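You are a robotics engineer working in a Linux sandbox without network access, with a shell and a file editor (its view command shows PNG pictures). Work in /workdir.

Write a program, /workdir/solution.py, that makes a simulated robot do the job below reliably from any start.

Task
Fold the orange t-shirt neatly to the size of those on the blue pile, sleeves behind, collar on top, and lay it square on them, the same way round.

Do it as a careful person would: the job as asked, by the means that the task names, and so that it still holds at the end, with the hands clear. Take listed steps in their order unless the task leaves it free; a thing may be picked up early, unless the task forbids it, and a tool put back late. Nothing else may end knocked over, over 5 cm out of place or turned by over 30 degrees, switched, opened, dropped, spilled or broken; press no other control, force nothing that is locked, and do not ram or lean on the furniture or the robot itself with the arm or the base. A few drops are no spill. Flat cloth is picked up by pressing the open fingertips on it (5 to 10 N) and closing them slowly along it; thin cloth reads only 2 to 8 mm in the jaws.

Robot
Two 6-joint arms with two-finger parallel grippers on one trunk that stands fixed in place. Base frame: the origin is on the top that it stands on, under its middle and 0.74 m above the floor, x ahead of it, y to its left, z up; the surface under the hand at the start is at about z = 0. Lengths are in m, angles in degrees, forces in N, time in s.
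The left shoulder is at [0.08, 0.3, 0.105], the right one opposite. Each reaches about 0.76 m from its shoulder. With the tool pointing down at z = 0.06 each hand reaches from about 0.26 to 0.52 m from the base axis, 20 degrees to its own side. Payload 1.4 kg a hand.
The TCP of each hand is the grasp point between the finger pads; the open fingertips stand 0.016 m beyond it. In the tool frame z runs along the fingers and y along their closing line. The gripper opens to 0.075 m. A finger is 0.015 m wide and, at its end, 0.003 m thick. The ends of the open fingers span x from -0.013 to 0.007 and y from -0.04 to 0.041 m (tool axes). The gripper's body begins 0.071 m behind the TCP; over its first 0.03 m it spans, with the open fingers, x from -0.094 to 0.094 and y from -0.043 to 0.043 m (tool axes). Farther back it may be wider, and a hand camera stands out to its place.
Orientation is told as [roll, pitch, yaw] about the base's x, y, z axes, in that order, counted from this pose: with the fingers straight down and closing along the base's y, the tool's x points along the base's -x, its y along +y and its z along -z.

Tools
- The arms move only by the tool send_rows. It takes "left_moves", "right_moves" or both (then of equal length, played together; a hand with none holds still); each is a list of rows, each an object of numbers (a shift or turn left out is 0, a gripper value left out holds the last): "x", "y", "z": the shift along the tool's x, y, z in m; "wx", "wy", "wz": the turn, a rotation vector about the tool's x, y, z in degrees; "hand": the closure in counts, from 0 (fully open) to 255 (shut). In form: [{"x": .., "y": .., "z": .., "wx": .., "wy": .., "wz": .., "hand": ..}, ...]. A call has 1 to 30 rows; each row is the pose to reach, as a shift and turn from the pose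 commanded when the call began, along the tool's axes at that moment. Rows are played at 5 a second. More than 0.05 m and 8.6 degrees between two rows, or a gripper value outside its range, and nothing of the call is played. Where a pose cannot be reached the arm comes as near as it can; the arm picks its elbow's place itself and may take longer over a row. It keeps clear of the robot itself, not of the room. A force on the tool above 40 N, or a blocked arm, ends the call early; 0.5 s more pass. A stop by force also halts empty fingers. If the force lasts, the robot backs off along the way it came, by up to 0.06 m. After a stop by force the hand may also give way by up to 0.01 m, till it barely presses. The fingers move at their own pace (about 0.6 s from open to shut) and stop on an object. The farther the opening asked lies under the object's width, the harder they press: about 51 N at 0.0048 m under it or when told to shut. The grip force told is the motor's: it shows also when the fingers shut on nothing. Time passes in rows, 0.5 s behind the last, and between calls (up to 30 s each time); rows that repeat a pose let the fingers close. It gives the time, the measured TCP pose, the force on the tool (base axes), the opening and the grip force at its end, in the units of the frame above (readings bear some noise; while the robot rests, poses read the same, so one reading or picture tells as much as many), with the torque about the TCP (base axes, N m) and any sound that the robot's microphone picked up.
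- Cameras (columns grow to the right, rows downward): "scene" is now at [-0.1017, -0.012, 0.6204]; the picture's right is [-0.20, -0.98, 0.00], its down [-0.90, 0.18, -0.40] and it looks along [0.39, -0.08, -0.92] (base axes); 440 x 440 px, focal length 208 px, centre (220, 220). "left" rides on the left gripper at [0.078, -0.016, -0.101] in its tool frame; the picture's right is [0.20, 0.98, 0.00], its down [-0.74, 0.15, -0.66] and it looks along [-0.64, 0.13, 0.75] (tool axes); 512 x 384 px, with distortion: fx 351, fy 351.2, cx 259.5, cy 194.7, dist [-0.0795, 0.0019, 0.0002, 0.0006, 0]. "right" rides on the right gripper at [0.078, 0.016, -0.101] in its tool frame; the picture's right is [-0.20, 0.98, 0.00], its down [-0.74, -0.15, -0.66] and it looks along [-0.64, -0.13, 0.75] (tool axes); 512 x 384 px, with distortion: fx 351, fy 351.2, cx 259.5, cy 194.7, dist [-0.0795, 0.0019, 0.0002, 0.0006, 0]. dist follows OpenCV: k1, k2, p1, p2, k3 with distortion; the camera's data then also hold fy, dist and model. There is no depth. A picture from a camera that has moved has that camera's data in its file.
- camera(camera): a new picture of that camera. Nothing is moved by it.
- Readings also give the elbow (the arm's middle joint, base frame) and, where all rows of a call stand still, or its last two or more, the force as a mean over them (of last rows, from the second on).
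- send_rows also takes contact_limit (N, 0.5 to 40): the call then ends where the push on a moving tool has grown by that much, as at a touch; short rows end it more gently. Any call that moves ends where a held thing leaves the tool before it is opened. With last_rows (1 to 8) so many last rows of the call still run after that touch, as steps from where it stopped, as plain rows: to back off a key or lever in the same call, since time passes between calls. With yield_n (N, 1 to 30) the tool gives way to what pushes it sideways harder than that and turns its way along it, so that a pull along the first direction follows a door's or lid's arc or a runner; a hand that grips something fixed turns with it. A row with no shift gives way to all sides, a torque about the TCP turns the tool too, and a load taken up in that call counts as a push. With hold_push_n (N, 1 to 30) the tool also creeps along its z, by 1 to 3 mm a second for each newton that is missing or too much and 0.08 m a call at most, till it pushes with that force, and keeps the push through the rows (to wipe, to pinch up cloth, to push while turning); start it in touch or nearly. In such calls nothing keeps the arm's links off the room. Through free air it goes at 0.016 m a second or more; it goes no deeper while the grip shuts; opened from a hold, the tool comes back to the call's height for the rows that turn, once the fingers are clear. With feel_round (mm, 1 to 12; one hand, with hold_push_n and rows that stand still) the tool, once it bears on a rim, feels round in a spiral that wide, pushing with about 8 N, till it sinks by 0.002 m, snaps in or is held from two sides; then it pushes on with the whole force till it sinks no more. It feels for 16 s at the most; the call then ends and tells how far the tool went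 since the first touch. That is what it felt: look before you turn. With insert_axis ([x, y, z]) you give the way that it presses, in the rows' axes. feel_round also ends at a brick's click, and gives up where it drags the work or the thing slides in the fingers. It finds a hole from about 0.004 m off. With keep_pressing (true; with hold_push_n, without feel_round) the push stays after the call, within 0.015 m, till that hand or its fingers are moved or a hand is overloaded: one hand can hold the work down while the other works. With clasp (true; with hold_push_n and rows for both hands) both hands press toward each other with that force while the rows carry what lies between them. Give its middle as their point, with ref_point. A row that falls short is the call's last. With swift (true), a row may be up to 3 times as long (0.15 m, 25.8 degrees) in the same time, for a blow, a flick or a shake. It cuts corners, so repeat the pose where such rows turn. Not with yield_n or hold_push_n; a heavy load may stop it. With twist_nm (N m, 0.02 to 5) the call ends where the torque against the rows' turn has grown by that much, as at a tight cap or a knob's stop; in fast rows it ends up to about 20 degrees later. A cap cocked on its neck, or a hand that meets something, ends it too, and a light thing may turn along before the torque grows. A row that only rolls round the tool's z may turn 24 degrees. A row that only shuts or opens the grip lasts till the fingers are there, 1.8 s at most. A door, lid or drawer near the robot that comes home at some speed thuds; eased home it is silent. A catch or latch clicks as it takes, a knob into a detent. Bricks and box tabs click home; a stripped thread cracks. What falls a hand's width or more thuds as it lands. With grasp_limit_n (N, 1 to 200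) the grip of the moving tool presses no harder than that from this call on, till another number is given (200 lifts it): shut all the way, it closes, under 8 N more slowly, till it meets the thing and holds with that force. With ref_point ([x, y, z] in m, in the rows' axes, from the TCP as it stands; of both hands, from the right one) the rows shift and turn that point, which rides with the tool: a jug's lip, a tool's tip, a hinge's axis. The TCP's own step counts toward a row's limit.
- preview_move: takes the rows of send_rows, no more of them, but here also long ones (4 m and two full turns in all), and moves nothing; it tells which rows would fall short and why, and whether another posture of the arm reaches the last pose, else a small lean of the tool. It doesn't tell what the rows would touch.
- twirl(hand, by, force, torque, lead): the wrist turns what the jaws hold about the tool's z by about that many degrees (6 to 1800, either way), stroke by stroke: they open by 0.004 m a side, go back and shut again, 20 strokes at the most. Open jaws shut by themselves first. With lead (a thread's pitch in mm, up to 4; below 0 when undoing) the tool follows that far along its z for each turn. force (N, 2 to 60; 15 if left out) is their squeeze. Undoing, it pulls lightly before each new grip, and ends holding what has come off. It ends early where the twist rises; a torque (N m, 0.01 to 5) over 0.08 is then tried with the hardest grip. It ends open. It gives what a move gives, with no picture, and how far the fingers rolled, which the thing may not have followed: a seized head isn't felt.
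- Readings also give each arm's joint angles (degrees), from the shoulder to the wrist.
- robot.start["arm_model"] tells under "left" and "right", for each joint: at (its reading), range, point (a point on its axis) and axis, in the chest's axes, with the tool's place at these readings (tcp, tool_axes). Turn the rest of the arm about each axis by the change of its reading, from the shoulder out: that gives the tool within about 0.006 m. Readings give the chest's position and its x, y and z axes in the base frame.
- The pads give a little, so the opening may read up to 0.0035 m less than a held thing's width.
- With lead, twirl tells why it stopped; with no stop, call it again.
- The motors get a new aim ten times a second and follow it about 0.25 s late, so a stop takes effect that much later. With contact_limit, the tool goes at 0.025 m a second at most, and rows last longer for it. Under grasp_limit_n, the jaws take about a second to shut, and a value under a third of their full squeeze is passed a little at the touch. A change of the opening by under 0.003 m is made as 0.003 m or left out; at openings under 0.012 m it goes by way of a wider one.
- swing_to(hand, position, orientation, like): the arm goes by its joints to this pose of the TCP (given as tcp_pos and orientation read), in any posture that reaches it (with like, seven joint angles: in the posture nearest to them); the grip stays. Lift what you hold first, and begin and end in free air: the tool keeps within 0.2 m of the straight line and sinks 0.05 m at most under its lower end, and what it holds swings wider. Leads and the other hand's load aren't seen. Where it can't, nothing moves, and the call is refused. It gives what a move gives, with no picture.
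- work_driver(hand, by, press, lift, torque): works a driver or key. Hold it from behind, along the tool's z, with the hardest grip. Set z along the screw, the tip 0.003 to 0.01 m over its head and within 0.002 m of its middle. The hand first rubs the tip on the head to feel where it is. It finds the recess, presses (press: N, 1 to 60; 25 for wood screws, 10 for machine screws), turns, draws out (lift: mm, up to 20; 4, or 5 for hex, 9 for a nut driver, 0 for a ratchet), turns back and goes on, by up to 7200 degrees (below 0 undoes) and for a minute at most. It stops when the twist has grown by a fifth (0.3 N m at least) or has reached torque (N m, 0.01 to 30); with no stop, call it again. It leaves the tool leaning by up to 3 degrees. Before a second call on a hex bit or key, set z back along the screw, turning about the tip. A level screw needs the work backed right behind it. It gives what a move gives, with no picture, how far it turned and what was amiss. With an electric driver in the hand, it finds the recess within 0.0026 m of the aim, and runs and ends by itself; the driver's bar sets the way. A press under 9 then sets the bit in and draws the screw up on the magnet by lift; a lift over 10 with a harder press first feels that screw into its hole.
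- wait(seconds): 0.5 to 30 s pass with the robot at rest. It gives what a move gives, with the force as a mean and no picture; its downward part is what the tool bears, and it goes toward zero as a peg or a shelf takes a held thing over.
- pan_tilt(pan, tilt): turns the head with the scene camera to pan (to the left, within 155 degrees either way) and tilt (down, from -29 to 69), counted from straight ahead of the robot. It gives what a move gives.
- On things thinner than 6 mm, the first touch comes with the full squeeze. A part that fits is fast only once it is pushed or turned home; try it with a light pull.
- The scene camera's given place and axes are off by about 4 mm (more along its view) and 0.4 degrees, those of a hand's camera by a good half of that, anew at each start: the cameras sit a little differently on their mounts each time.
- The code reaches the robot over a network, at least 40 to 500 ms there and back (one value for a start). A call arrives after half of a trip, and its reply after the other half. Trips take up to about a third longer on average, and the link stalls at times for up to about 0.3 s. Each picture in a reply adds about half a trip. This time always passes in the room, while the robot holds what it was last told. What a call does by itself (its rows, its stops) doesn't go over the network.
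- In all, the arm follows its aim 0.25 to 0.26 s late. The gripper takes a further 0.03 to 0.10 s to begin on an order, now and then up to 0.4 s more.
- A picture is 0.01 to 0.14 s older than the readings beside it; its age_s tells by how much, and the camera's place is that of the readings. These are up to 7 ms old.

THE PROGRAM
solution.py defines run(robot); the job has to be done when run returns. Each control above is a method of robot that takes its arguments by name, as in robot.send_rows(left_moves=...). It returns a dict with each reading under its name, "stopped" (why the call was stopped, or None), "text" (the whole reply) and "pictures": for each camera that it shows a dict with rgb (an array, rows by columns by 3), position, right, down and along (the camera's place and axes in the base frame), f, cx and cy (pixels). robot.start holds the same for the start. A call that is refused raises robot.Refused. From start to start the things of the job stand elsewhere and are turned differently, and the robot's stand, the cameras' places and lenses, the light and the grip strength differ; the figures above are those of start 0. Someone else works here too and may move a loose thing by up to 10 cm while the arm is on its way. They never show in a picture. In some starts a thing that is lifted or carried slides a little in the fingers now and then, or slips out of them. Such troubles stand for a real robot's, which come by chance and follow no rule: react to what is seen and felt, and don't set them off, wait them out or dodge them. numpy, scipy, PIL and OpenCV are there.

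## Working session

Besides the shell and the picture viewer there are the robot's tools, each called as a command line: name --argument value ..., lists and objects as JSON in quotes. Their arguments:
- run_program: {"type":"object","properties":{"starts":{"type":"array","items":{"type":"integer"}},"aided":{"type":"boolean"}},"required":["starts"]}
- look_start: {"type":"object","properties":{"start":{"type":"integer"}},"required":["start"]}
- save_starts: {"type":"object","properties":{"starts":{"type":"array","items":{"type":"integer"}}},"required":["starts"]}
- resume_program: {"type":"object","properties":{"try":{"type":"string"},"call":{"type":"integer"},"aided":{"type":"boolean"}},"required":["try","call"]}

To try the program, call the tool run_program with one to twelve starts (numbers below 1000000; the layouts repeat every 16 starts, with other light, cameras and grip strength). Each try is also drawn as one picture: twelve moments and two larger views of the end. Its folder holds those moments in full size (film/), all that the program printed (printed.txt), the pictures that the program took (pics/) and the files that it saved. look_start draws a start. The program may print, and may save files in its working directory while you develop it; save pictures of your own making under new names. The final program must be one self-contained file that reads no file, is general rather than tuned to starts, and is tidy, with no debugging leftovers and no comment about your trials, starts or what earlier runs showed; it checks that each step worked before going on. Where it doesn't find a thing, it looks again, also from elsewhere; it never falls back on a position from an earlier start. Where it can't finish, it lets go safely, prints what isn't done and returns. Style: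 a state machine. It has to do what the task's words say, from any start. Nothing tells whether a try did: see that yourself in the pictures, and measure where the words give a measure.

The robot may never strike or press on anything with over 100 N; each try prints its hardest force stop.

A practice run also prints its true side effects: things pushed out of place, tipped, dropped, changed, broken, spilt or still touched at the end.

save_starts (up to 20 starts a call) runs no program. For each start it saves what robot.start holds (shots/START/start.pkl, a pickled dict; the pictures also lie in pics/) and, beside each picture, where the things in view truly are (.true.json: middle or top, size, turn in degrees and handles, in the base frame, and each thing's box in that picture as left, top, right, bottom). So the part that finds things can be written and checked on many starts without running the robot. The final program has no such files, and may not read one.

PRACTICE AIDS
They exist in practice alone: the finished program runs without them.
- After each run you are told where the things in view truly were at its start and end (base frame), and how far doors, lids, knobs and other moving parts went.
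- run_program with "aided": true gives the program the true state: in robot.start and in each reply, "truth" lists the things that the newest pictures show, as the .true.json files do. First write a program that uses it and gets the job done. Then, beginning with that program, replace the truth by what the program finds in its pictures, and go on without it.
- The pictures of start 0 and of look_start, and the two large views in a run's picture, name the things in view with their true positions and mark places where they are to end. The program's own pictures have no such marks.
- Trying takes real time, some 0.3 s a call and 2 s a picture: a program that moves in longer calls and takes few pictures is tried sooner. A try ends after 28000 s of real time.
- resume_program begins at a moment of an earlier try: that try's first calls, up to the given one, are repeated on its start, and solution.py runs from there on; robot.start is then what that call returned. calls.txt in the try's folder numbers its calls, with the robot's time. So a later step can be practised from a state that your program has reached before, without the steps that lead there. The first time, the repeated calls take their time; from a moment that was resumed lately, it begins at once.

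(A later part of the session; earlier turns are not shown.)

```bash
cd /workdir; for f in dev/dbg.py dev/dry.py dev/fake.py dev/mk.sh dev/cap.py dev/e7.py dev/end0.py dev/ld.py dev/fk.py; do echo "=== $f"; cat $f; done
```

```text
=== dev/dbg.py
import os,time,pickle,warnings,traceback,json
warnings.simplefilter('ignore')
START=int(''.join(ch for ch in os.getcwd().split('start')[-1].split('_')[0] if ch.isdigit()) or 0) if 'start' in os.getcwd() else -1
class Spy:
    def __init__(s,r): s.r=r; s.start=r.start; s.n=0; s.log=open('log.txt','w'); s.truth=r.start.get('truth'); s.t0=time.time(); s.clock=0
    def note(s,*a): print('#%d t%.0f'%(s.n,s.clock),*a,file=s.log,flush=True)
    def __getattr__(s,name):
        def f(**k):
            s.n+=1
            try: r=getattr(s.r,name)(**k)
            except Exception as e:
                print(s.n,name,'REFUSED',e,file=s.log,flush=True); raise
            s.clock=r.get('clock',s.clock)
            if r.get('truth') is not None: s.truth=r['truth']
            msg=''
            if 'left_tcp_pos' in r:
                for h in ('left','right'):
                    if h+'_moves' in k or k.get('hand')==h: msg+=' %s %s F%s w%.4f g%.0f'%(h[0].upper(),r[h+'_tcp_pos'],r[h+'_ft_force'],r[h+'_gripper_width'],r[h+'_grip_force'])
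                if name=='send_rows': msg+=' n=%d'%len(k.get('left_moves') or k.get('right_moves'))
            if r.get('stopped'): msg+=' STOP '+str(r['stopped'])
            if name=='send_rows':
                extra=[l for l in r['text'].split('\n') if not l.startswith(('left_','right_','chest','clock','head pan','left joints allow','right joints allow'))]
                if extra: msg+=' | '+' | '.join(extra)
            if name=='camera':
                pickle.dump({'pic':r['pictures'][k['camera']],'truth':r.get('truth')},open('cam%03d.pkl'%s.n,'wb'))
                msg+=' '+k['camera']
                for t in r.get('truth') or []:
                    if 'orange' in t['name']: msg+=' oc %s neck %s open %s top %s'%(t.get('own_corners'),t.get('neck'),t.get('lies_open'),t.get('top_z'))
            print('  %d %s t%.1f w%.0f%s'%(s.n,name,s.clock,time.time()-s.t0,msg),file=s.log,flush=True)
            return r
        return f
    def tee(s):
        t=[x for x in s.truth or [] if 'orange' in x['name']]
        return t[0] if t else None
def save_top(spy,view,tag,pts=(),lines=(),truth=True):
    im=np.ascontiguousarray(view[...,::-1]).copy()
    t=spy.tee() if truth else None
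    if t and 'own_corners' in t:
        for p,c,l in zip(t['own_corners']+[t['neck']],[(0,255,0)]*2+[(255,255,0)]*2+[(255,0,255)],'01234'):
            cv2.circle(im,tuple(int(v) for v in to_cell(np.array(p[:2]))),3,c,-1)
    for p in pts: cv2.drawMarker(im,tuple(int(v) for v in to_cell(np.array(p[:2]))),(0,0,255),cv2.MARKER_CROSS,9,1)
    for l in lines: cv2.polylines(im,[to_cell(np.array(l)[:,:2]).round().astype(np.int32)],False,(255,255,255),1)
    cv2.imwrite('t%03d_%s.jpg'%(spy.n,tag),im[50:410,50:550],[cv2.IMWRITE_JPEG_QUALITY,92])
=== dev/dry.py
# dry run with an ideal shirt: checks that every planned move is within reach
import sys,os
sys.path.insert(0,'/workdir/dev')
from fake import Fake
exec(open('/workdir/dev/ld.py').read()); exec(open('/workdir/dev/dbg.py').read())
TIME_CAP=600
sighted=lambda h,s,spot,*a:spot
real_look=Job.look; real_lay=Held.lay_down; real_fold=fold_over
W={}
def draw(P,up):
    v=np.full(MAP_SHAPE+(3,),170,np.uint8); v[filled(P)]=(200,90,40)
    if up is not None: v[filled(up)]=(230,230,230)
    return v
def look(self):
    v=real_look(self); W['job']=self
    return W.get('view',v)
PRINT=np.array([[-.02,.12],[.02,.12],[.02,.15],[-.02,.15]])
def lay(self,l,d):
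    real_lay(self,l,d); J=W['job']; st=sys._getframe(1).f_code.co_name
    O=SHIRT_OUTLINE
    if st=='spread': hold=HANDLES[list(HOLDS[W['h']])]
    elif st=='turn_over': hold=HANDLES[list(HOLDS[J.take.hold])]
    else: hold=J.planner.fold_hold; O=O.copy(); O[:,0]=J.planner.first_side*np.minimum(O[:,0]*J.planner.first_side,0.095)
    P,up=as_held(hold,O); W['view']=draw(l.place(P),l.place(as_held(hold,PRINT)[0]) if up else None); W['l']=l
def taut(self,station,step):
    if len(self.sides)==2:
        self.span=W.get('span',0.42) if step>0.03 else self.span+0.01; self.go([station])
Held.pull_taut=taut
Held.lay_down=lay; Job.look=look
def fold(h,i,r):
    real_fold(h,i,r); J=W['job']; O=SHIRT_OUTLINE.copy(); O[:,0]=O[:,0].clip(-.0925,.0925); W['view']=draw(W['l'].place(as_held(J.planner.fold_hold,O)[0]),None)
fold_over=fold
for a in sys.argv[1:]:
    st,h=(a.split(':')+['0'])[:2]; W.clear(); W["span"]=[0.25,0.34,0.45,0.5][(int(st)+int(h))%4]; W['h']=int(h)
    os.makedirs(f'/tmp/fk_start{st}',exist_ok=True); os.chdir(f'/tmp/fk_start{st}'); os.system('rm -f *.jpg *.pkl')
    f=Fake(int(st)); t0=time.process_time(); run(f)
    print(a,'clock',round(f.r['clock']),'cpu %.0f'%(time.process_time()-t0),' '.join(l.split()[-1][:6] for l in open('log.txt') if 'STATE' in l and 'assess' not in l),flush=True)
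=== dev/fake.py
# dry run of solution.py against a robot that only follows rows and replays one picture
import sys,os,pickle,numpy as np,runpy
from scipy.spatial.transform import Rotation as Rot
class Fake:
    class Refused(Exception): pass
    def __init__(s,st,pics=None):
        s.start=pickle.load(open(f'/workdir/shots/{st}/start.pkl','rb')); s.r={k:v for k,v in s.start.items() if k!='pictures'}; s.r['text']=''; s.pics=pics
    def pan_tilt(s,**k): return dict(s.r)
    def wait(s,**k): return dict(s.r)
    def swing_to(s,hand,position,orientation): s.r[hand+'_tcp_pos']=position; s.r[hand+'_orientation']=orientation; return dict(s.r)
    def camera(s,camera):
        if s.pics and camera=='scene':
            d=pickle.load(open(s.pics.pop(0) if len(s.pics)>1 else s.pics[0],'rb')); return {'pictures':{camera:d['pic']},'truth':d['truth'],'stopped':None}
        return {'pictures':{camera:s.start['pictures'][camera]},'stopped':None}
    def send_rows(s,swift=False,**k):
        R0=np.diag([-1.,1,-1]); sc=3 if swift else 1
        for h in ('left','right'):
            rows=k.get(h+'_moves')
            if not rows: continue
            assert len(rows)<=30
            lp=np.zeros(3); lr=Rot.identity()
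            for r in rows:
                p=np.array([r[a] for a in 'xyz']); w=Rot.from_rotvec([r['w'+a] for a in 'xyz'],degrees=True)
                assert np.linalg.norm(p-lp)<=0.05*sc and np.degrees((w*lr.inv()).magnitude())<=8.6*sc,(p-lp,np.degrees((w*lr.inv()).magnitude()))
                lp,lr=p,w
            R=Rot.from_euler('xyz',s.r[h+'_orientation'],degrees=True).as_matrix()@R0
            s.r[h+'_tcp_pos']=list((np.array(s.r[h+'_tcp_pos'])+R@lp).round(5)); s.r[h+'_orientation']=list(Rot.from_matrix(R@lr.as_matrix()@R0).as_euler('xyz',degrees=True))
            s.r[h+'_tcp_pos']=[float(v) for v in s.r[h+'_tcp_pos']]
            s.r[h+'_gripper_width']=max(0.003,0.075*(1-rows[-1]['hand']/255)); s.r[h+'_grip_force']=50; n=len(rows)
        s.r['clock']+=0.2*n+0.7
        return dict(s.r)
if __name__=='__main__':
    for st in sys.argv[1:]:
        os.makedirs(f'/tmp/fk_start{st}',exist_ok=True); os.chdir(f'/tmp/fk_start{st}')
        f=Fake(int(st)); runpy.run_path('/workdir/solution.py')['run'](f); print(st,'clock',round(f.r['clock']))
=== dev/mk.sh
#!/bin/bash
cd /workdir; cat src/*.py dev/dbg.py "$@" > solution.py; python3 -c "import ast;ast.parse(open('solution.py').read())"; date
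=== dev/cap.py
TIME_CAP=210
=== dev/e7.py
RUN=int(os.getcwd().split('/')[-1][:3]) if 'runs' in os.getcwd() else 0
def true_pose(robot):
    t=robot.tee(); c=np.array(t['corners'])[:,:2]; n=np.array(t['neck'])[:2]; h=np.array(t['own_corners'])[:2,:2].mean(0); m=c.mean(0)
    e=[c[1]-c[0]+c[2]-c[3],c[2]-c[1]+c[3]-c[0]]; e=max(e+[-e[0],-e[1]],key=lambda v:unit(v)@(m-n)); w=abs((c[2]-c[0])@left_of(unit(e)))
    b=[x for x in robot.truth if 'blue' in x['name']]; L=np.linalg.norm(e)/2
    robot.note('TRUE mid',m.round(3),'head %.0f'%np.degrees(heading(e)),'size %.3f x %.3f'%(L,w),'tail',(m-(L/2-0.045)*unit(e)).round(3),'neck',n,'top',t['top_z'],[(x['centre'][:2],x['yaw']) for x in b[:1]])
    return m,heading(e),n
def footprint(picture,floor):
    return orange_patch(top_view(picture,floor+0.024))&orange_patch(top_view(picture,floor+0.008))
def rear_of(patch,hand):
    cloth=MAP_XY[patch]; middle=cloth.mean(0)
    for _ in range(4):
        behind=(hand-cloth)@unit(hand-middle); middle=cloth[behind>np.percentile(behind,99)-0.086].mean(0)
    return middle
def run(robot):
    robot,job,hands,view=begin(robot)
    try:
        pile=job.table.pile; side='right'
        patch=footprint(job.picture,0); p=enclosing_oblong(MAP_XY[patch][::3],[-0.4,-1]); a=p.axis
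        true_pose(robot); robot.note('seen',p.centre.round(3),np.degrees(heading(a)),p.length,p.width,rear_of(patch,p.point(0.07,0)))
        g=-pile.axis; goal=Oblong(pile.centre-0.02*g,g,p.length,p.width)
        tails,ang,c,sw=tow_path(job.table,side,p,goal); robot.note('plan',c,sw,'tail goal',tails[-1]); H=tails+TOW_BAR*direction(ang)
        grips={side:Grip(p.point(p.length/2-TOW_BITE,0),-a,opening=0.055,slack=10)}
        choose_frames(hands,grips,{side:H[-1]},ang[-1]-ang[0]); pinch(hands,grips,orange_patch(top_view(job.picture,0.012))); F=grips[side].frame
        front=np.stack([H+0.04*direction(ang)+k*0.1*left_of(direction(ang)) for k in (-1,0,1)],1)
        gap=np.minimum.accumulate(pile.distance(front).min(1)); Z=np.interp(gap,(-0.07,-0.02,0.04,0.1),(0.09,0.1,0.1,0.04))
        pose=lambda xy,z,t:(at(xy,z),turned([0,0,1],t-ang[0])@F,None)
        n=np.argmax(np.linalg.norm(tails-tails[-1],axis=1)<0.04)
        hands.follow({side:[pose(H[k],Z[k],ang[k]) for k in range(5,n+1)]},0.03)
        def peek_tail():
            pic=hands.picture('scene'); pa=footprint(pic,0.042); t=rear_of(pa,hands.tip(side)[:2]); true_pose(robot)
            o=enclosing_oblong(MAP_XY[pa][::3],hands.tip(side)[:2]-t)
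            robot.note('tail seen',t.round(3),'hand',hands.tip(side).round(3),'dir %.0f'%np.degrees(heading(hands.tip(side)[:2]-t)),'dist %.3f'%np.linalg.norm(hands.tip(side)[:2]-t),'obl',o.centre.round(3),'%.0f %.3f %.3f'%(np.degrees(heading(o.axis)),o.length,o.width)); return t,o
        robot.note('planned',tails[n],np.degrees(ang[n])); t,o=peek_tail()
        want=pile.centre-(p.length/2-0.045+0.02)*g; h=hands.tip(side)[:2]; now=heading(h-t); tm=h-TOW_BAR*direction(now); d=want-t; steer=heading(d); robot.note('want',want,d,np.degrees(steer))
        path=[pose(tm+TOW_BAR*direction(x),0.09,x) for x in np.linspace(now,steer,4)[1:]]+[pose(tm+d+TOW_BAR*direction(x),0.09,x) for x in np.linspace(steer,heading(g),5)]
        hands.follow({side:path},0.03); t,o=peek_tail()
        hands.follow({side:[pose(hands.tip(side)[:2]+0.01*g,0.06,heading(g))]},0.03); t,o=peek_tail()
        fwd=(pile.centre-(p.length/2-0.045)*g-t)@g; nrm=left_of(g); et=(t-pile.centre)@nrm; ef=(o.point(o.length/2-0.04,0)-pile.centre)@nrm
        robot.note('fwd %.3f et %.3f ef %.3f'%(fwd,et,ef))
        hands.follow({side:[pose(hands.tip(side)[:2]+fwd*g+(0.5*et-ef)*nrm,0.056,heading(g))]},0.015); t,o=peek_tail()
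        h=hands.tip(side)[:2]
        if RUN%2: seq=((0,0.056,0.03),(0,0.058,0.04),(0.0,0.062,0.04),(0.03,0.062,0.04),(0.06,0.06,0.04),(0.07,0.11,0.04))
        else: seq=((0,0.056,0.03),(0,0.058,0.05),(0.01,0.075,0.05),(0.035,0.075,0.05),(0.07,0.068,0.05),(0.08,0.11,0.05))
        hands.follow({side:[(at(h+q*g,z),None,op) for q,z,op in seq]},0.02)
        packet_of(job,g,0.06); true_pose(robot)
        peek(hands,'left',at(pile.centre,0.05),0.3,30)
    except Exception as e:
        robot.note('EXC',traceback.format_exc()); print('EXC',e)
=== dev/end0.py
TIME_CAP=1e9
def begin(robot):
    robot=Spy(robot); job=Job(robot); view=job.look(); return robot,job,job.hands,view
def shoulder_grips(job,view,toward,left_on_left):
    patch=orange_patch(view); strip=enclosing_oblong(MAP_XY[patch][::3],toward)
    job.robot.note('strip',strip.centre,np.degrees(heading(strip.axis)),strip.length,strip.width)
    grips={}
    for side in SIDES:
        k=SIGN[side]*(1 if left_on_left else -1)
        grips[side]=Grip(strip.point(strip.length/2-0.047,k*(strip.width/2-0.024)),-direction(heading(strip.axis)+k*np.radians(20)),opening=0.046,slack=15)
    save_top(job.robot,view,'strip',[g.spot for g in grips.values()])
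    return strip,grips,patch
def peek(hands,side,target,dist=0.3,elev=45,shoot=True):
    az=azimuth(side,target); look=at(np.cos(np.radians(elev))*direction(az),-np.sin(np.radians(elev)))
    tip,frame=wrist_pose(side,np.array(target)-(dist-0.14)*look+[0,0,0.04],np.radians(-elev-35))
    hands.follow({side:[(tip,frame,FULL_OPENING)]},0.12,swift=True)
    if shoot: hands.picture(side)
def rigid(hands,sides):
    """returns path maker: moves the held points as one body; pose = (middle, z, turn)"""
    tips={s:hands.tip(s)[:2] for s in sides}; mid=np.mean(list(tips.values()),0); F={s:hands.aim[s][1] for s in sides}
    def paths(poses,spread=0.003):
        return {s:[(at(m+(turned([0,0,1],t)@at((tips[s]-mid)+spread*unit(tips[s]-mid),0))[:2],z),turned([0,0,1],t)@F[s],None) for m,z,t in poses] for s in sides}
    return mid,paths
def comb(hands,sides,way):
    hands.follow({s:[(hands.tip(s)+at(way*q,z),None,o) for q,z,o in ((0,0,0.),(0,0,0.025),(0,0,0.025),(0.012,0.002,0.025),(0.025,0.012,0.025),(0.035,0.05,0.025),(0.035,0.08,0.025))] for s in sides})
def packet_of(job,toward,h=0.012):
    job.look(); view=top_view(job.picture,h); patch=orange_patch(view); p=enclosing_oblong(MAP_XY[patch][::3],toward)
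    job.robot.note('packet',p.centre.round(3),np.degrees(heading(p.axis)).round(),'%.3f x %.3f fill %.2f'%(p.length,p.width,patch.sum()*CELL**2/p.length/p.width))
    save_top(job.robot,view,'packet',[],[[p.point(a*p.length/2,b*p.width/2) for a,b in ((1,1),(1,-1),(-1,-1),(-1,1),(1,1))]])
    return p,patch
=== dev/ld.py
import pickle,glob,json,sys,time
for f in sorted(glob.glob('/workdir/src/*.py')): exec(compile(open(f).read(),f,'exec'))
def shot(k):
    s=pickle.load(open(f'/workdir/shots/{k}/start.pkl','rb'))
    t=json.load(open(glob.glob(f'/workdir/shots/{k}/**/*scene*.true.json',recursive=True)[0]))
    return s,(t if isinstance(t,list) else t.get('things',t))
def grid(ims,cols,out='/tmp/a.png'):
    ims=list(ims); ims+=[ims[0]*0]*(-len(ims)%cols)
    cv2.imwrite(out,np.vstack([np.hstack(ims[i:i+cols]) for i in range(0,len(ims),cols)]))
def label(im,t,y=12):
    cv2.putText(im,t,(2,y),0,0.42,(0,0,0),3); cv2.putText(im,t,(2,y),0,0.42,(0,255,255),1)
def poly(im,P,c=(255,255,255),closed=True): cv2.polylines(im,[(to_cell(np.array(P)[:,:2])*8).round().astype(np.int32)],closed,c,1,cv2.LINE_AA,3)
=== dev/fk.py
# fk.py LAYOUT pic.pkl... : dry run of solution.py on replayed scene pictures
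import sys,os
sys.path.insert(0,'/workdir/dev')
from fake import *
st=int(sys.argv[1]); pics=[os.path.abspath(p) for p in sys.argv[2:]]
os.makedirs(f'/tmp/fk_start{st}',exist_ok=True); os.chdir(f'/tmp/fk_start{st}'); os.system('rm -f *')
g={'__name__':'sol'}; exec(compile(open('/workdir/solution.py').read(),'solution.py','exec'),g); g['sighted']=lambda h,s,spot,*a:spot
f=Fake(st,pics); g['run'](f); print('clock',round(f.r['clock'])); os.system("grep -E '^#|Error|File|Trouble' log.txt | cut -c1-250")
```

```bash
cd /workdir; for f in dev/e5.py dev/e6.py dev/e4.py dev/big.py dev/sheet.py dev/show.py dev/dig.sh dev/cams.py dev/cl.sh; do echo "=== $f"; cat $f; done; ls runs | tail -20; diff src_068/d_moves.py src/d_moves.py | head -150
```

```text
=== dev/e5.py
FLOP=True
def cross(robot,job,hands,view,V=0.045,Q=0.02,D=0.12):
    patch=orange_patch(view); strip=enclosing_oblong(MAP_XY[patch][::3],[-0.4,-1]); a=strip.axis; way=-a
    grips={s:Grip(strip.point(strip.length/2-V,-SIGN[s]*(strip.width/2-0.026)),-direction(heading(a)-SIGN[s]*np.radians(15)),opening=0.042,slack=15) for s in SIDES}
    travel=strip.length-V-Q-D
    goals={s:g.spot-travel*a for s,g in grips.items()}; mid=(goals['left']+goals['right'])/2
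    choose_frames(hands,grips,goals)
    goals={'left':goals['left']+[-0.01,0.004],'right':goals['right']+[0,0.002]}
    pinch(hands,grips,patch)
    spot={s:hands.tip(s)[:2] for s in SIDES}; out={s:unit(goals[s]-goals[other(s)]) for s in SIDES}
    hands.follow({s:[(at(spot[s],0.05),None,None)]+[(at(goals[s]+back/0.3*(spot[s]+(travel-0.3)*way-goals[s])+0.005*out[s],z),None,None) for back,z in ((0.3,0.13),(0.2,0.175),(0.1,0.15),(0.03,0.08),(0,0.032))] for s in SIDES},0.035)
    hands.follow({s:[(hands.tip(s)+[0,0,z],None,0.06) for z in (0,0,0.02,0.06)] for s in SIDES}) if FLOP else let_go(hands,SIDES,0.035)
    return a
def rake(robot,job,hands,p,side,up=0.004):
    a=p.axis; start=p.point(-p.length/2+0.085,0); end=p.point(-p.length/2-0.03,0)
    g=Grip(start,left_of(a),opening=0.055,slack=10,border=False); choose_frames(hands,{side:g},{side:end})
    hands.follow({side:[g.pose(0.055,z) for z in (0.12,0.05)]},0.12,swift=True)
    hands.follow({side:[g.pose(0.055,z) for z in (0.03,0.015,0.004,0.004)]})
    z=hands.measured(side)[0][2]; robot.note('touch z %.4f'%z,hands.lag(side),hands.reading[side+'_ft_force']); hands.picture(side)
    hands.follow({side:[(at(start,z+up+0.003),None,None),(at(start,z+up),None,None),(at((start+end)/2,z+up),None,None)]},0.02); robot.note('z %.4f'%hands.measured(side)[0][2]); hands.picture(side)
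    hands.follow({side:[(at(end,z+up),None,None),(at(end-0.01*a,z+0.04),None,None)]},0.02)
def run(robot):
    robot,job,hands,view=begin(robot)
    try:
        a=cross(robot,job,hands,view)
        p,_=packet_of(job,a)
        rake(robot,job,hands,p,'left',0.008)
        p,_=packet_of(job,a)
        peek(hands,'right',at(p.centre,0.02),0.3,40); park(hands)
    except Exception as e:
        robot.note('EXC',traceback.format_exc()); print('EXC',e)
=== dev/e6.py
def true_pose(robot):
    t=robot.tee(); c=np.array(t['corners'])[:,:2]; n=np.array(t['neck'])[:2]; h=np.array(t['own_corners'])[:2,:2].mean(0); m=c.mean(0)
    e=[c[1]-c[0]+c[2]-c[3],c[2]-c[1]+c[3]-c[0]]; e=max(e+[-e[0],-e[1]],key=lambda v:unit(v)@(m-n)); w=abs((c[2]-c[0])@left_of(unit(e)))
    b=[x for x in robot.truth if 'blue' in x['name']]
    robot.note('TRUE mid',m.round(3),'head %.0f'%np.degrees(heading(e)),'size %.3f x %.3f'%(np.linalg.norm(e)/2,w),'neck',n,'hem',h.round(3),'top',t['top_z'],[(x['centre'][:2],x['yaw']) for x in b])
    return m,heading(e),n
def press_move(robot,hands,side,centre,line,shift,turn,floor,depth=0.005):
    g=Grip(centre,line,opening=0.075,slack=90,border=False,floor=floor); choose_frames(hands,{side:g},{side:centre+shift},turn)
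    hands.follow({side:[g.pose(0.075,z) for z in (0.12,0.05)]},0.12,swift=True)
    hands.follow({side:[g.pose(0.075,z) for z in (0.03,0.015,0.002,0.002)]})
    z=hands.measured(side)[0][2]; robot.note('touch z %.4f'%z,hands.lag(side).round(4),hands.reading[side+'_ft_force'])
    hands.follow({side:[(at(centre+t*shift,z-depth),turned([0,0,1],t*turn)@g.frame,None) for t in (0,0.33,0.67,1,1)]},0.015)
    robot.note('end',hands.lag(side).round(4),hands.reading[side+'_ft_force'])
    hands.follow({side:[(hands.tip(side)+[0,0,0.05],None,None)]})
def run(robot):
    robot,job,hands,view=begin(robot)
    try:
        pile=job.table.pile; side='right'
        view=top_view(job.picture,0.018); patch=orange_patch(view); p=enclosing_oblong(MAP_XY[patch][::3],[-0.4,-1]); a=p.axis
        if robot.tee(): true_pose(robot)
        robot.note('seen',p.centre.round(3),np.degrees(heading(a)),p.length,p.width)
        goal=Oblong(pile.centre,-pile.axis,p.length,p.width)
        tails,ang,c,sw=tow_path(job.table,side,p,goal); robot.note('plan',c,sw); H=tails+TOW_BAR*direction(ang)
        grips={side:Grip(p.point(p.length/2-TOW_BITE,0),-a,opening=0.055,slack=10)}
        choose_frames(hands,grips,{side:H[-1]},ang[-1]-ang[0]); pinch(hands,grips,patch); F=grips[side].frame
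        front=np.stack([H+0.04*direction(ang)+k*0.1*left_of(direction(ang)) for k in (-1,0,1)],1)
        gap=np.minimum.accumulate(pile.distance(front).min(1)); Z=np.interp(gap,(-0.07,-0.02,0.04,0.1),(0.075,0.1,0.1,0.04))
        for i in range(5,len(H),4):
            hands.follow({side:[(at(H[k],Z[k]),turned([0,0,1],ang[k]-ang[0])@F,None) for k in range(i,min(i+4,len(H)))]},0.03); k=min(i+3,len(H)-1)
            hands.picture('scene'); robot.note('hand',H[k].round(3),'z %.3f'%Z[k],'tail',tails[k].round(3),'ang %.0f'%np.degrees(ang[k])); true_pose(robot)
        hands.follow({side:[(at(H[-1],0.06),None,None)]}); let_go(hands,[side],0.035)
        packet_of(job,goal.axis,0.06); m,h,n=true_pose(robot)
        press_move(robot,hands,side,m,left_of(goal.axis),pile.centre-m,heading(goal.axis)-h+np.radians(20),0.042)
        packet_of(job,goal.axis,0.06); m,h,n=true_pose(robot)
        press_move(robot,hands,side,m,left_of(goal.axis),-0.04*goal.axis,0.,0.042)
        packet_of(job,goal.axis,0.06); m,h,n=true_pose(robot)
    except Exception as e:
        robot.note('EXC',traceback.format_exc()); print('EXC',e)
=== dev/e4.py
def run(robot):
    robot,job,hands,view=begin(robot)
    try:
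        patch=orange_patch(view); strip=enclosing_oblong(MAP_XY[patch][::3],[-0.4,-1]); a=strip.axis; D=0.12; V=0.036; way=-a
        grips={s:Grip(strip.point(strip.length/2-V,-SIGN[s]*(strip.width/2-0.026)),-direction(heading(a)-SIGN[s]*np.radians(15)),opening=0.042,slack=15) for s in SIDES}
        travel=strip.length-V-0.02-D
        goals={s:g.spot-travel*a for s,g in grips.items()}; mid=(goals['left']+goals['right'])/2
        choose_frames(hands,grips,goals)
        goals={'left':goals['left']+[-0.01,0.004],'right':goals['right']+[0,0.002]}
        pinch(hands,grips,patch)
        spot={s:hands.tip(s)[:2] for s in SIDES}; F={s:hands.aim[s][1] for s in SIDES}
        out={s:unit(goals[s]-goals[other(s)]) for s in SIDES}
        def go(back,z,taut=0.004,lean=0,cam='left'):
            hands.follow({s:[(at(goals[s]+back/0.3*(spot[s]+(travel-0.3)*way-goals[s])+taut*out[s],z),turned(at(left_of(way),0),np.radians(lean))@F[s],None)] for s in SIDES},0.035)
            hands.picture(cam); n=np.array(robot.tee()['neck']) if robot.tee() else np.zeros(3); robot.note('back %.2f z %.3f taut %.3f lean %d: neck behind hands %.3f above %.3f'%(back,z,taut,lean,(n[:2]-mid)@way+back,n[2]-z),[hands.width(s) for s in SIDES])
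        hands.follow({s:[(at(spot[s],0.05),None,None)] for s in SIDES})
        go(0.3,0.13); go(0.2,0.175); go(0.1,0.15); go(0.1,0.15,-0.008); go(0.03,0.08,-0.008); go(0,0.04,-0.008); go(0,0.04,0.004); go(0,0.04,0.004,25);go(0,0.04,0.004,-25); go(-0.02,0.04); go(-0.02,0.04,0.01)
        hands.follow({s:[(hands.tip(s)+[0,0,z],None,0.06) for z in (0,0,0.02,0.06)] for s in SIDES})
        p,_=packet_of(job,a)
    except Exception as e:
        robot.note('EXC',traceback.format_exc()); print('EXC',e)
=== dev/big.py
import sys,glob,cv2,numpy as np
# big.py W run:start:callprefix ...  : saved top views, larger
W=int(sys.argv[1]); ims=[]
for a in sys.argv[2:]:
    r,s,*ns=a.split(':')
    for n in ns:
        f=sorted(glob.glob(f'/workdir/runs/{r}_start{s}/t{int(n):03d}_*.jpg'))[-1]; im=cv2.imread(f)
        m=(im[...,2].astype(int)-im[...,0]>70); ys,xs=np.nonzero(m); cx,cy=int(np.median(xs)),int(np.median(ys))
        im=cv2.getRectSubPix(im,(310,260),(float(cx),float(cy))); im=cv2.resize(im,(W,W*26//31),interpolation=cv2.INTER_CUBIC)
        t=f's{s} '+f.split('/')[-1][1:-4]; cv2.putText(im,t,(2,12),0,0.45,(0,0,0),3); cv2.putText(im,t,(2,12),0,0.45,(0,255,255),1); ims.append(im)
c=min(len(ims),1780//W); ims+=[ims[0]*0]*(-len(ims)%c)
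cv2.imwrite('/tmp/a.png',np.vstack([np.hstack(ims[i:i+c]) for i in range(0,len(ims),c)]))
=== dev/sheet.py
import sys,glob,cv2,numpy as np,re
# sheet.py RUN pattern width starts... : one row per start
run,pat,w=sys.argv[1],sys.argv[2],int(sys.argv[3]); starts=sys.argv[4:] or sorted((d.split('start')[-1] for d in glob.glob(f'/workdir/runs/{run}_*')),key=int)
cols=1760//w; cells=[]
for s in starts:
    fs=[f for f in sorted(glob.glob(f'/workdir/runs/{run}_*start{s}/t*.jpg')) if re.search(pat,f.split('/')[-1])]
    row=[]
    for f in fs:
        im=cv2.imread(f); h=int(w*0.72); k=min(w/im.shape[1],h/im.shape[0]); im=cv2.resize(im,None,fx=k,fy=k,interpolation=cv2.INTER_AREA if k<1 else cv2.INTER_CUBIC)[:h,:w]
        c=np.zeros((h,w,3),np.uint8); c[:im.shape[0],:im.shape[1]]=im
        t=f's{s} '+f.split('/')[-1][1:-4]; cv2.putText(c,t,(2,12),0,0.45,(0,0,0),3); cv2.putText(c,t,(2,12),0,0.45,(0,255,255),1); row.append(c)
    cells.append(row)
n=max(map(len,cells)); blank=np.zeros((int(w*0.72),w,3),np.uint8)
if n<=cols//2 or n==1:
    flat=[c for r in cells for c in r+[blank]*(n-len(r))]; cols=cols//n*n
else:
    cols=min(cols,n); flat=[c for r in cells for c in r+[blank]*(-len(r)%cols)]
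flat+=[blank]*(-len(flat)%cols)
cv2.imwrite('/tmp/a.png',np.vstack([np.hstack(flat[i:i+cols]) for i in range(0,len(flat),cols)]))
=== dev/show.py
# show.py RUN_DIR items: cam numbers; 'zN' gives a top zoom
import sys,pickle
sys.path.insert(0,'/workdir/dev')
from zoom import *
import glob
d=glob.glob('/workdir/runs/'+sys.argv[1]+'*')[0] if not sys.argv[1].startswith('/') else sys.argv[1]
ims=[]; H=int(sys.argv[2])
for a in sys.argv[3:]:
    if a[0]=='z': im=zoom(f'{d}/cam{int(a[1:]):03d}.pkl',X=(0.07,0.62),Y=(-0.45,0.42))
    else:
        p=pickle.load(open(f'{d}/cam{int(a):03d}.pkl','rb'))['pic']; im=p['rgb'][...,::-1]
        if 'dist' in p: im=im[::-1,::-1]
    k=H/im.shape[0]; im=cv2.resize(im,None,fx=k,fy=k,interpolation=cv2.INTER_AREA if k<1 else cv2.INTER_CUBIC); cv2.putText(im,a,(3,14),0,0.5,(0,255,255),1); ims.append(im)
rows=[[]]
for im in ims:
    if sum(i.shape[1] for i in rows[-1])+im.shape[1]>1800: rows.append([])
    rows[-1].append(im)
rows=[np.hstack(r) for r in rows]; w=max(r.shape[1] for r in rows)
cv2.imwrite('/tmp/a.png',np.vstack([np.pad(r,((0,0),(0,w-r.shape[1]),(0,0))) for r in rows]))
=== dev/dig.sh
#!/bin/bash
# dig.sh RUN START [from] : log digest
grep -hE "^#|STOP" /workdir/runs/$1_*start$2/log.txt | sed -E 's/np.float[0-9]+//g; s/([0-9]\.[0-9]{4})[0-9]+/\1/g' | grep -v "STATE assess\|holds {}\|corners" | awk -v f=${3:-0} -v t=${4:-9999} '{n=$1; sub("#","",n); if (n+0>=f && n+0<=t) print}' | cut -c1-230
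=== dev/cams.py
import sys,glob,pickle,cv2,numpy as np
ims=[]
for a in sys.argv[2:]:
    r,n=a.split(':'); p=pickle.load(open(glob.glob(f'/workdir/runs/{r}_*/cam{int(n):03d}.pkl')[0],'rb'))['pic']; im=p['rgb'][...,::-1]
    if 'dist' in p: im=im[::-1,::-1]
    H=int(sys.argv[1]); im=cv2.resize(im,(H*4//3,H),interpolation=cv2.INTER_AREA); cv2.putText(im,a,(3,14),0,0.5,(0,255,255),1); ims.append(im)
c=min(len(ims),1800//(H*4//3)); ims+=[ims[0]*0]*(-len(ims)%c)
cv2.imwrite('/tmp/a.png',np.vstack([np.hstack(ims[i:i+c]) for i in range(0,len(ims),c)]))
=== dev/cl.sh
#!/bin/bash
# cl.sh H first : notes + all pictures of the newest run from call 'first' on (scene pictures as top zoom)
cd /workdir; d=$(ls -d runs/* | tail -1); echo $d
grep -E "^#|STOP|REFUSED|\| [a-z]|Trouble" $d/log.txt | awk -v f=${2:-0} '{n=$1; sub("#","",n); if (n+0>=f) print}' | sed -E 's/np.float[0-9]+//g; s/([0-9]\.[0-9]{4})[0-9]+/\1/g' | cut -c1-220
items=$(grep -E "^  [0-9]+ camera" $d/log.txt | awk -v f=${2:-0} '{if ($1+0>=f) printf "%s%s ", ($5=="scene"?"z":""), $1}')
python3 dev/show.py $(pwd)/$d $1 $items
068_start42
068_start43
068_start44
068_start45
069_start44
070_start33
071_start33
072_start33
073_start0
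073_start2
073_start4
073_start6
074_start33
075_start33
076_start33
077_start33
078_start33
079_start33
080_start33
081_start33
9a10,11
> CROSS_TRAVEL = 0.31                         # from the shoulders' foremost point to their last; it sets the packet's length
> CROSS_ARC = ((CROSS_TRAVEL, 0.13), (0.2, 0.175), (0.1, 0.15), (0.03, 0.08), (0, 0.032))     # way still to go, height
29,30d30
<         for side in sorted(sides, key=lambda side: -SIGN[side] * hands.tip(side)[1]):
<             hands.swing(side, *PARKED[side])
32a33,35
>     for side in sorted(sides, key=lambda side: -SIGN[side] * hands.tip(side)[1]):
>         if side in hands.adrift or np.linalg.norm(hands.measured(side)[0] - PARKED[side][0]) > 0.025:
>             hands.swing(side, *PARKED[side])
50c53
<         """The frames that can make it, with their costs; afterwards the hand goes to goal and turns by turn."""
---
>         """The frames that can make it, with their costs; later the hand is to come to each goal, turned by its turn."""
56a60,62
>         fingers = balls_on_hand(tips, frames, np.array([[0, sign * (self.opening / 2 + out), -up] for sign in (-1, 1)
>                                                         for out, up in ((0, 0), (0.01, table.pile_top))]))
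>         usable &= (table.pile.distance(fingers[..., :2]).min(-1) > 0.014) | (self.floor >= table.pile_top)
58,60c64,66
<         last_roll = roll - turn + azimuth(side, goal) - azimuth(side, self.spot)
<         costs = 2 * tilt ** 2 + 0.3 * np.abs(tilt) + 0.6 * np.abs(twist) + 0.02 * roll ** 4
<         costs += 0.5 * np.maximum(0, np.abs(last_roll) - ROLL_LIMIT)
---
>         later_rolls = roll[:, None] - turn + azimuth(side, goal) - azimuth(side, self.spot)
>         excess = np.maximum(0, np.abs(later_rolls).max(-1) - ROLL_LIMIT)
>         costs = 2 * tilt ** 2 + 0.3 * np.abs(tilt) + 0.6 * np.abs(twist) + 0.02 * roll ** 4 + 0.4 * excess + 0.5 * excess ** 2
134c140
<     """Carries each pinched edge in an arc over a line that lies reach inward of it, and lets go."""
---
>     """Carries each pinched edge in an arc over a line that lies reach inward of it."""
143d148
<     let_go(hands, reach)
156,168c161,177
< def fold_back(hands, goals, way):
<     """Draws the strip forward as far as is needed, carries its shoulders back along way to the goals, and lets go."""
<     taut = {side: 0.004 * unit(goals[side] - goals[other(side)]) for side in SIDES}
<     arc = ((0.3, 0.13), (0.2, 0.175), (0.1, 0.15), (0.03, 0.085), (0, 0.034))
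<     hands.follow({side: [(at(hands.tip(side)[:2], 0.05), None, None)]
<                   + [(at(goal + taut[side] - back * way, z), None, None) for back, z in arc]
<                   for side, goal in goals.items()}, step=0.035)
<     hands.picture("left")  # DBG
<     slipped = not all(hands.holds(side) for side in SIDES)
<     comb = ((0, 0, 0), (0.008, 0, 0.028), (0.008, 0, 0.028), (0.02, 0.004, 0.028), (0.035, 0.016, 0.028), (0.04, 0.05, 0.028))
<     hands.follow({side: [(hands.tip(side) + at(ahead * way, up), None, opening) for ahead, up, opening in comb] for side in SIDES})
<     if slipped:
<         raise Trouble("a shoulder slipped out of the fingers")
---
> def cross_paths(starts, advance, goals):
>     """The shoulders' way in the cross fold: up and forward, which draws the strip along, then back over it."""
>     paths = {}
>     for side, goal in goals.items():
>         first, taut = starts[side] + advance, 0.005 * unit(goal - goals[other(side)])
>         paths[side] = [(at(starts[side], 0.05), None, None)] + [
>             (at(goal + taut + back / CROSS_TRAVEL * (first - goal), z), None, None) for back, z in CROSS_ARC]
>     return paths
> 
> 
> def stroke(hands, side, grip, end):
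>     """Feels for the cloth's top with the open fingers and brushes along just above it."""
>     hands.follow({side: [grip.pose(grip.opening, z) for z in (0.12, 0.05)]}, step=0.12, swift=True)
>     hands.follow({side: [grip.pose(grip.opening, z) for z in (0.03, 0.015, 0.004, 0.004)]})
>     level = hands.measured(side)[0][2] + 0.008
>     hands.follow({side: [(at(spot, level + up), None, None)
>                          for spot, up in ((grip.spot, 0.003), (grip.spot, 0), (end, 0), (end, 0.035))]}, step=0.02)
219c228
<         """Shakes the cloth out, swings its lower end outward, draws it flat toward the robot and lets go."""
---
>         """Shakes the cloth out, swings its lower end outward and draws it flat toward the robot."""
236,237c245
<             self.hands.play(rows, swift=True)
<             return let_go(self.hands, self.sides)
---
>             return self.hands.play(rows, swift=True)
```

```bash
cd /workdir; for d in runs/068_*; do echo -n "${d##*start}: "; ls $d | grep '^t[0-9]' | sed -E 's/^t0*//; s/.jpg//' | tr '\n' ' '; echo; done; grep -h "FOLD1\|STRIP" runs/068_*/log.txt | sed -E 's/np.float[0-9]+//g; s/([0-9]\.[0-9]{3})[0-9]+/\1/g' | cut -c1-200
```

```text
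32: 5_spre_0.28D 16_spre_0.34U 32_turn23_0.90D 46_spre_0.94U 60_turn32_0.73U 74_spre_0.98U 87_turn10_0.81U 103_turn23_1.02D 
33: 5_spre_0.26U 18_spre_0.27U 35_turn32_0.70U 50_turn21_1.07D 66_turn30_1.23D 82_fold_0.90U 96_second_0.87 106_strip 
34: 5_spre_0.27U 17_spre_0.27U 30_spre_0.50D 43_fold_1.39U 59_second_0.69 60_turn30_0.69D 78_spre_0.66U 97_spre_0.39D 108_spre_0.48D 
35: 5_spre_0.26U 18_spre_0.26U 31_spre_0.25U 47_spre_0.60D 60_turn30_0.77U 75_turn30_0.95U 89_turn30_0.85U 103_turn30_0.87U 
37: 5_spre_0.27U 27_spre_0.74D 40_spre_0.50U 57_turn45_0.76D 74_turn23_0.83D 89_turn21_1.09D 107_turn30_1.10D 122_fold_0.95U 
39: 5_spre_0.26U 18_spre_0.27U 30_spre_0.58U 43_turn21_0.93D 57_turn30_0.85D 75_turn21_0.85U 90_turn30_0.85D 107_fold_0.83U 125_second_0.78 
40: 5_spre_0.26U 18_spre_0.28U 34_turn32_1.08U 56_turn21_1.31D 73_turn30_0.92D 88_fold_0.85U 110_second_0.43 111_spre_0.60D 125_spre_0.54D 
41: 5_spre_0.26U 24_spre_0.66D 36_spre_0.47U 50_spre_0.52D 63_turn32_0.85D 78_turn30_1.03U 93_turn21_1.14D 107_turn30_1.16D 122_fold_0.90U 
42: 5_spre_0.25U 22_spre_0.29D 34_turn01_0.67D 48_spre_0.78U 61_spre_0.42D 76_spre_0.82U 92_turn12_0.83D 107_turn23_0.79U 
43: 5_spre_0.30D 19_spre_0.67D 33_turn10_0.67U 46_turn21_0.68D 62_turn30_0.87D 77_turn23_0.91U 91_turn23_0.92U 110_spre_0.93U 123_spre_0.60D 
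44: 5_spre_0.29D 22_spre_0.64U 35_turn45_0.71D 52_turn23_0.94D 67_fold_1.00U 83_second_0.82 93_strip 
45: 5_spre_0.26U 20_spre_0.28U 36_spre_0.65U 51_spre_0.64U 66_spre_0.65U 81_spre_0.66U 96_spre_0.71U 111_spre_0.71U 
#96 t169 FOLD1 fit 0.87 edge [0.105 0.103] dev 0.003 sleeve -0.244 0.116 hem -0.156 0.430
#106 t184 STRIP [0.27  0.194] -117.0 0.429 x 0.198 fill 1.00
#59 t101 FOLD1 fit 0.69 edge [0.089 0.125] dev 0.003 sleeve -0.240 0.121 hem -0.183 0.395
#125 t201 FOLD1 fit 0.78 edge [0.098 0.093] dev 0.005 sleeve -0.232 0.147 hem -0.158 0.417
#110 t186 FOLD1 fit 0.43 edge [0.092 0.113] dev 0.007 sleeve -0.214 0.163 hem -0.180 0.356
#83 t140 FOLD1 fit 0.82 edge [0.119 0.102] dev 0.004 sleeve -0.246 0.113 hem -0.142 0.405
#93 t156 STRIP [ 0.301 -0.085] 110.0 0.401 x 0.192 fill 1.00
```

```bash
cd /workdir; python3 dev/sheet.py 068 't' 220 32 33 34 35 37 39 40 41
```

```text
(no output)
```

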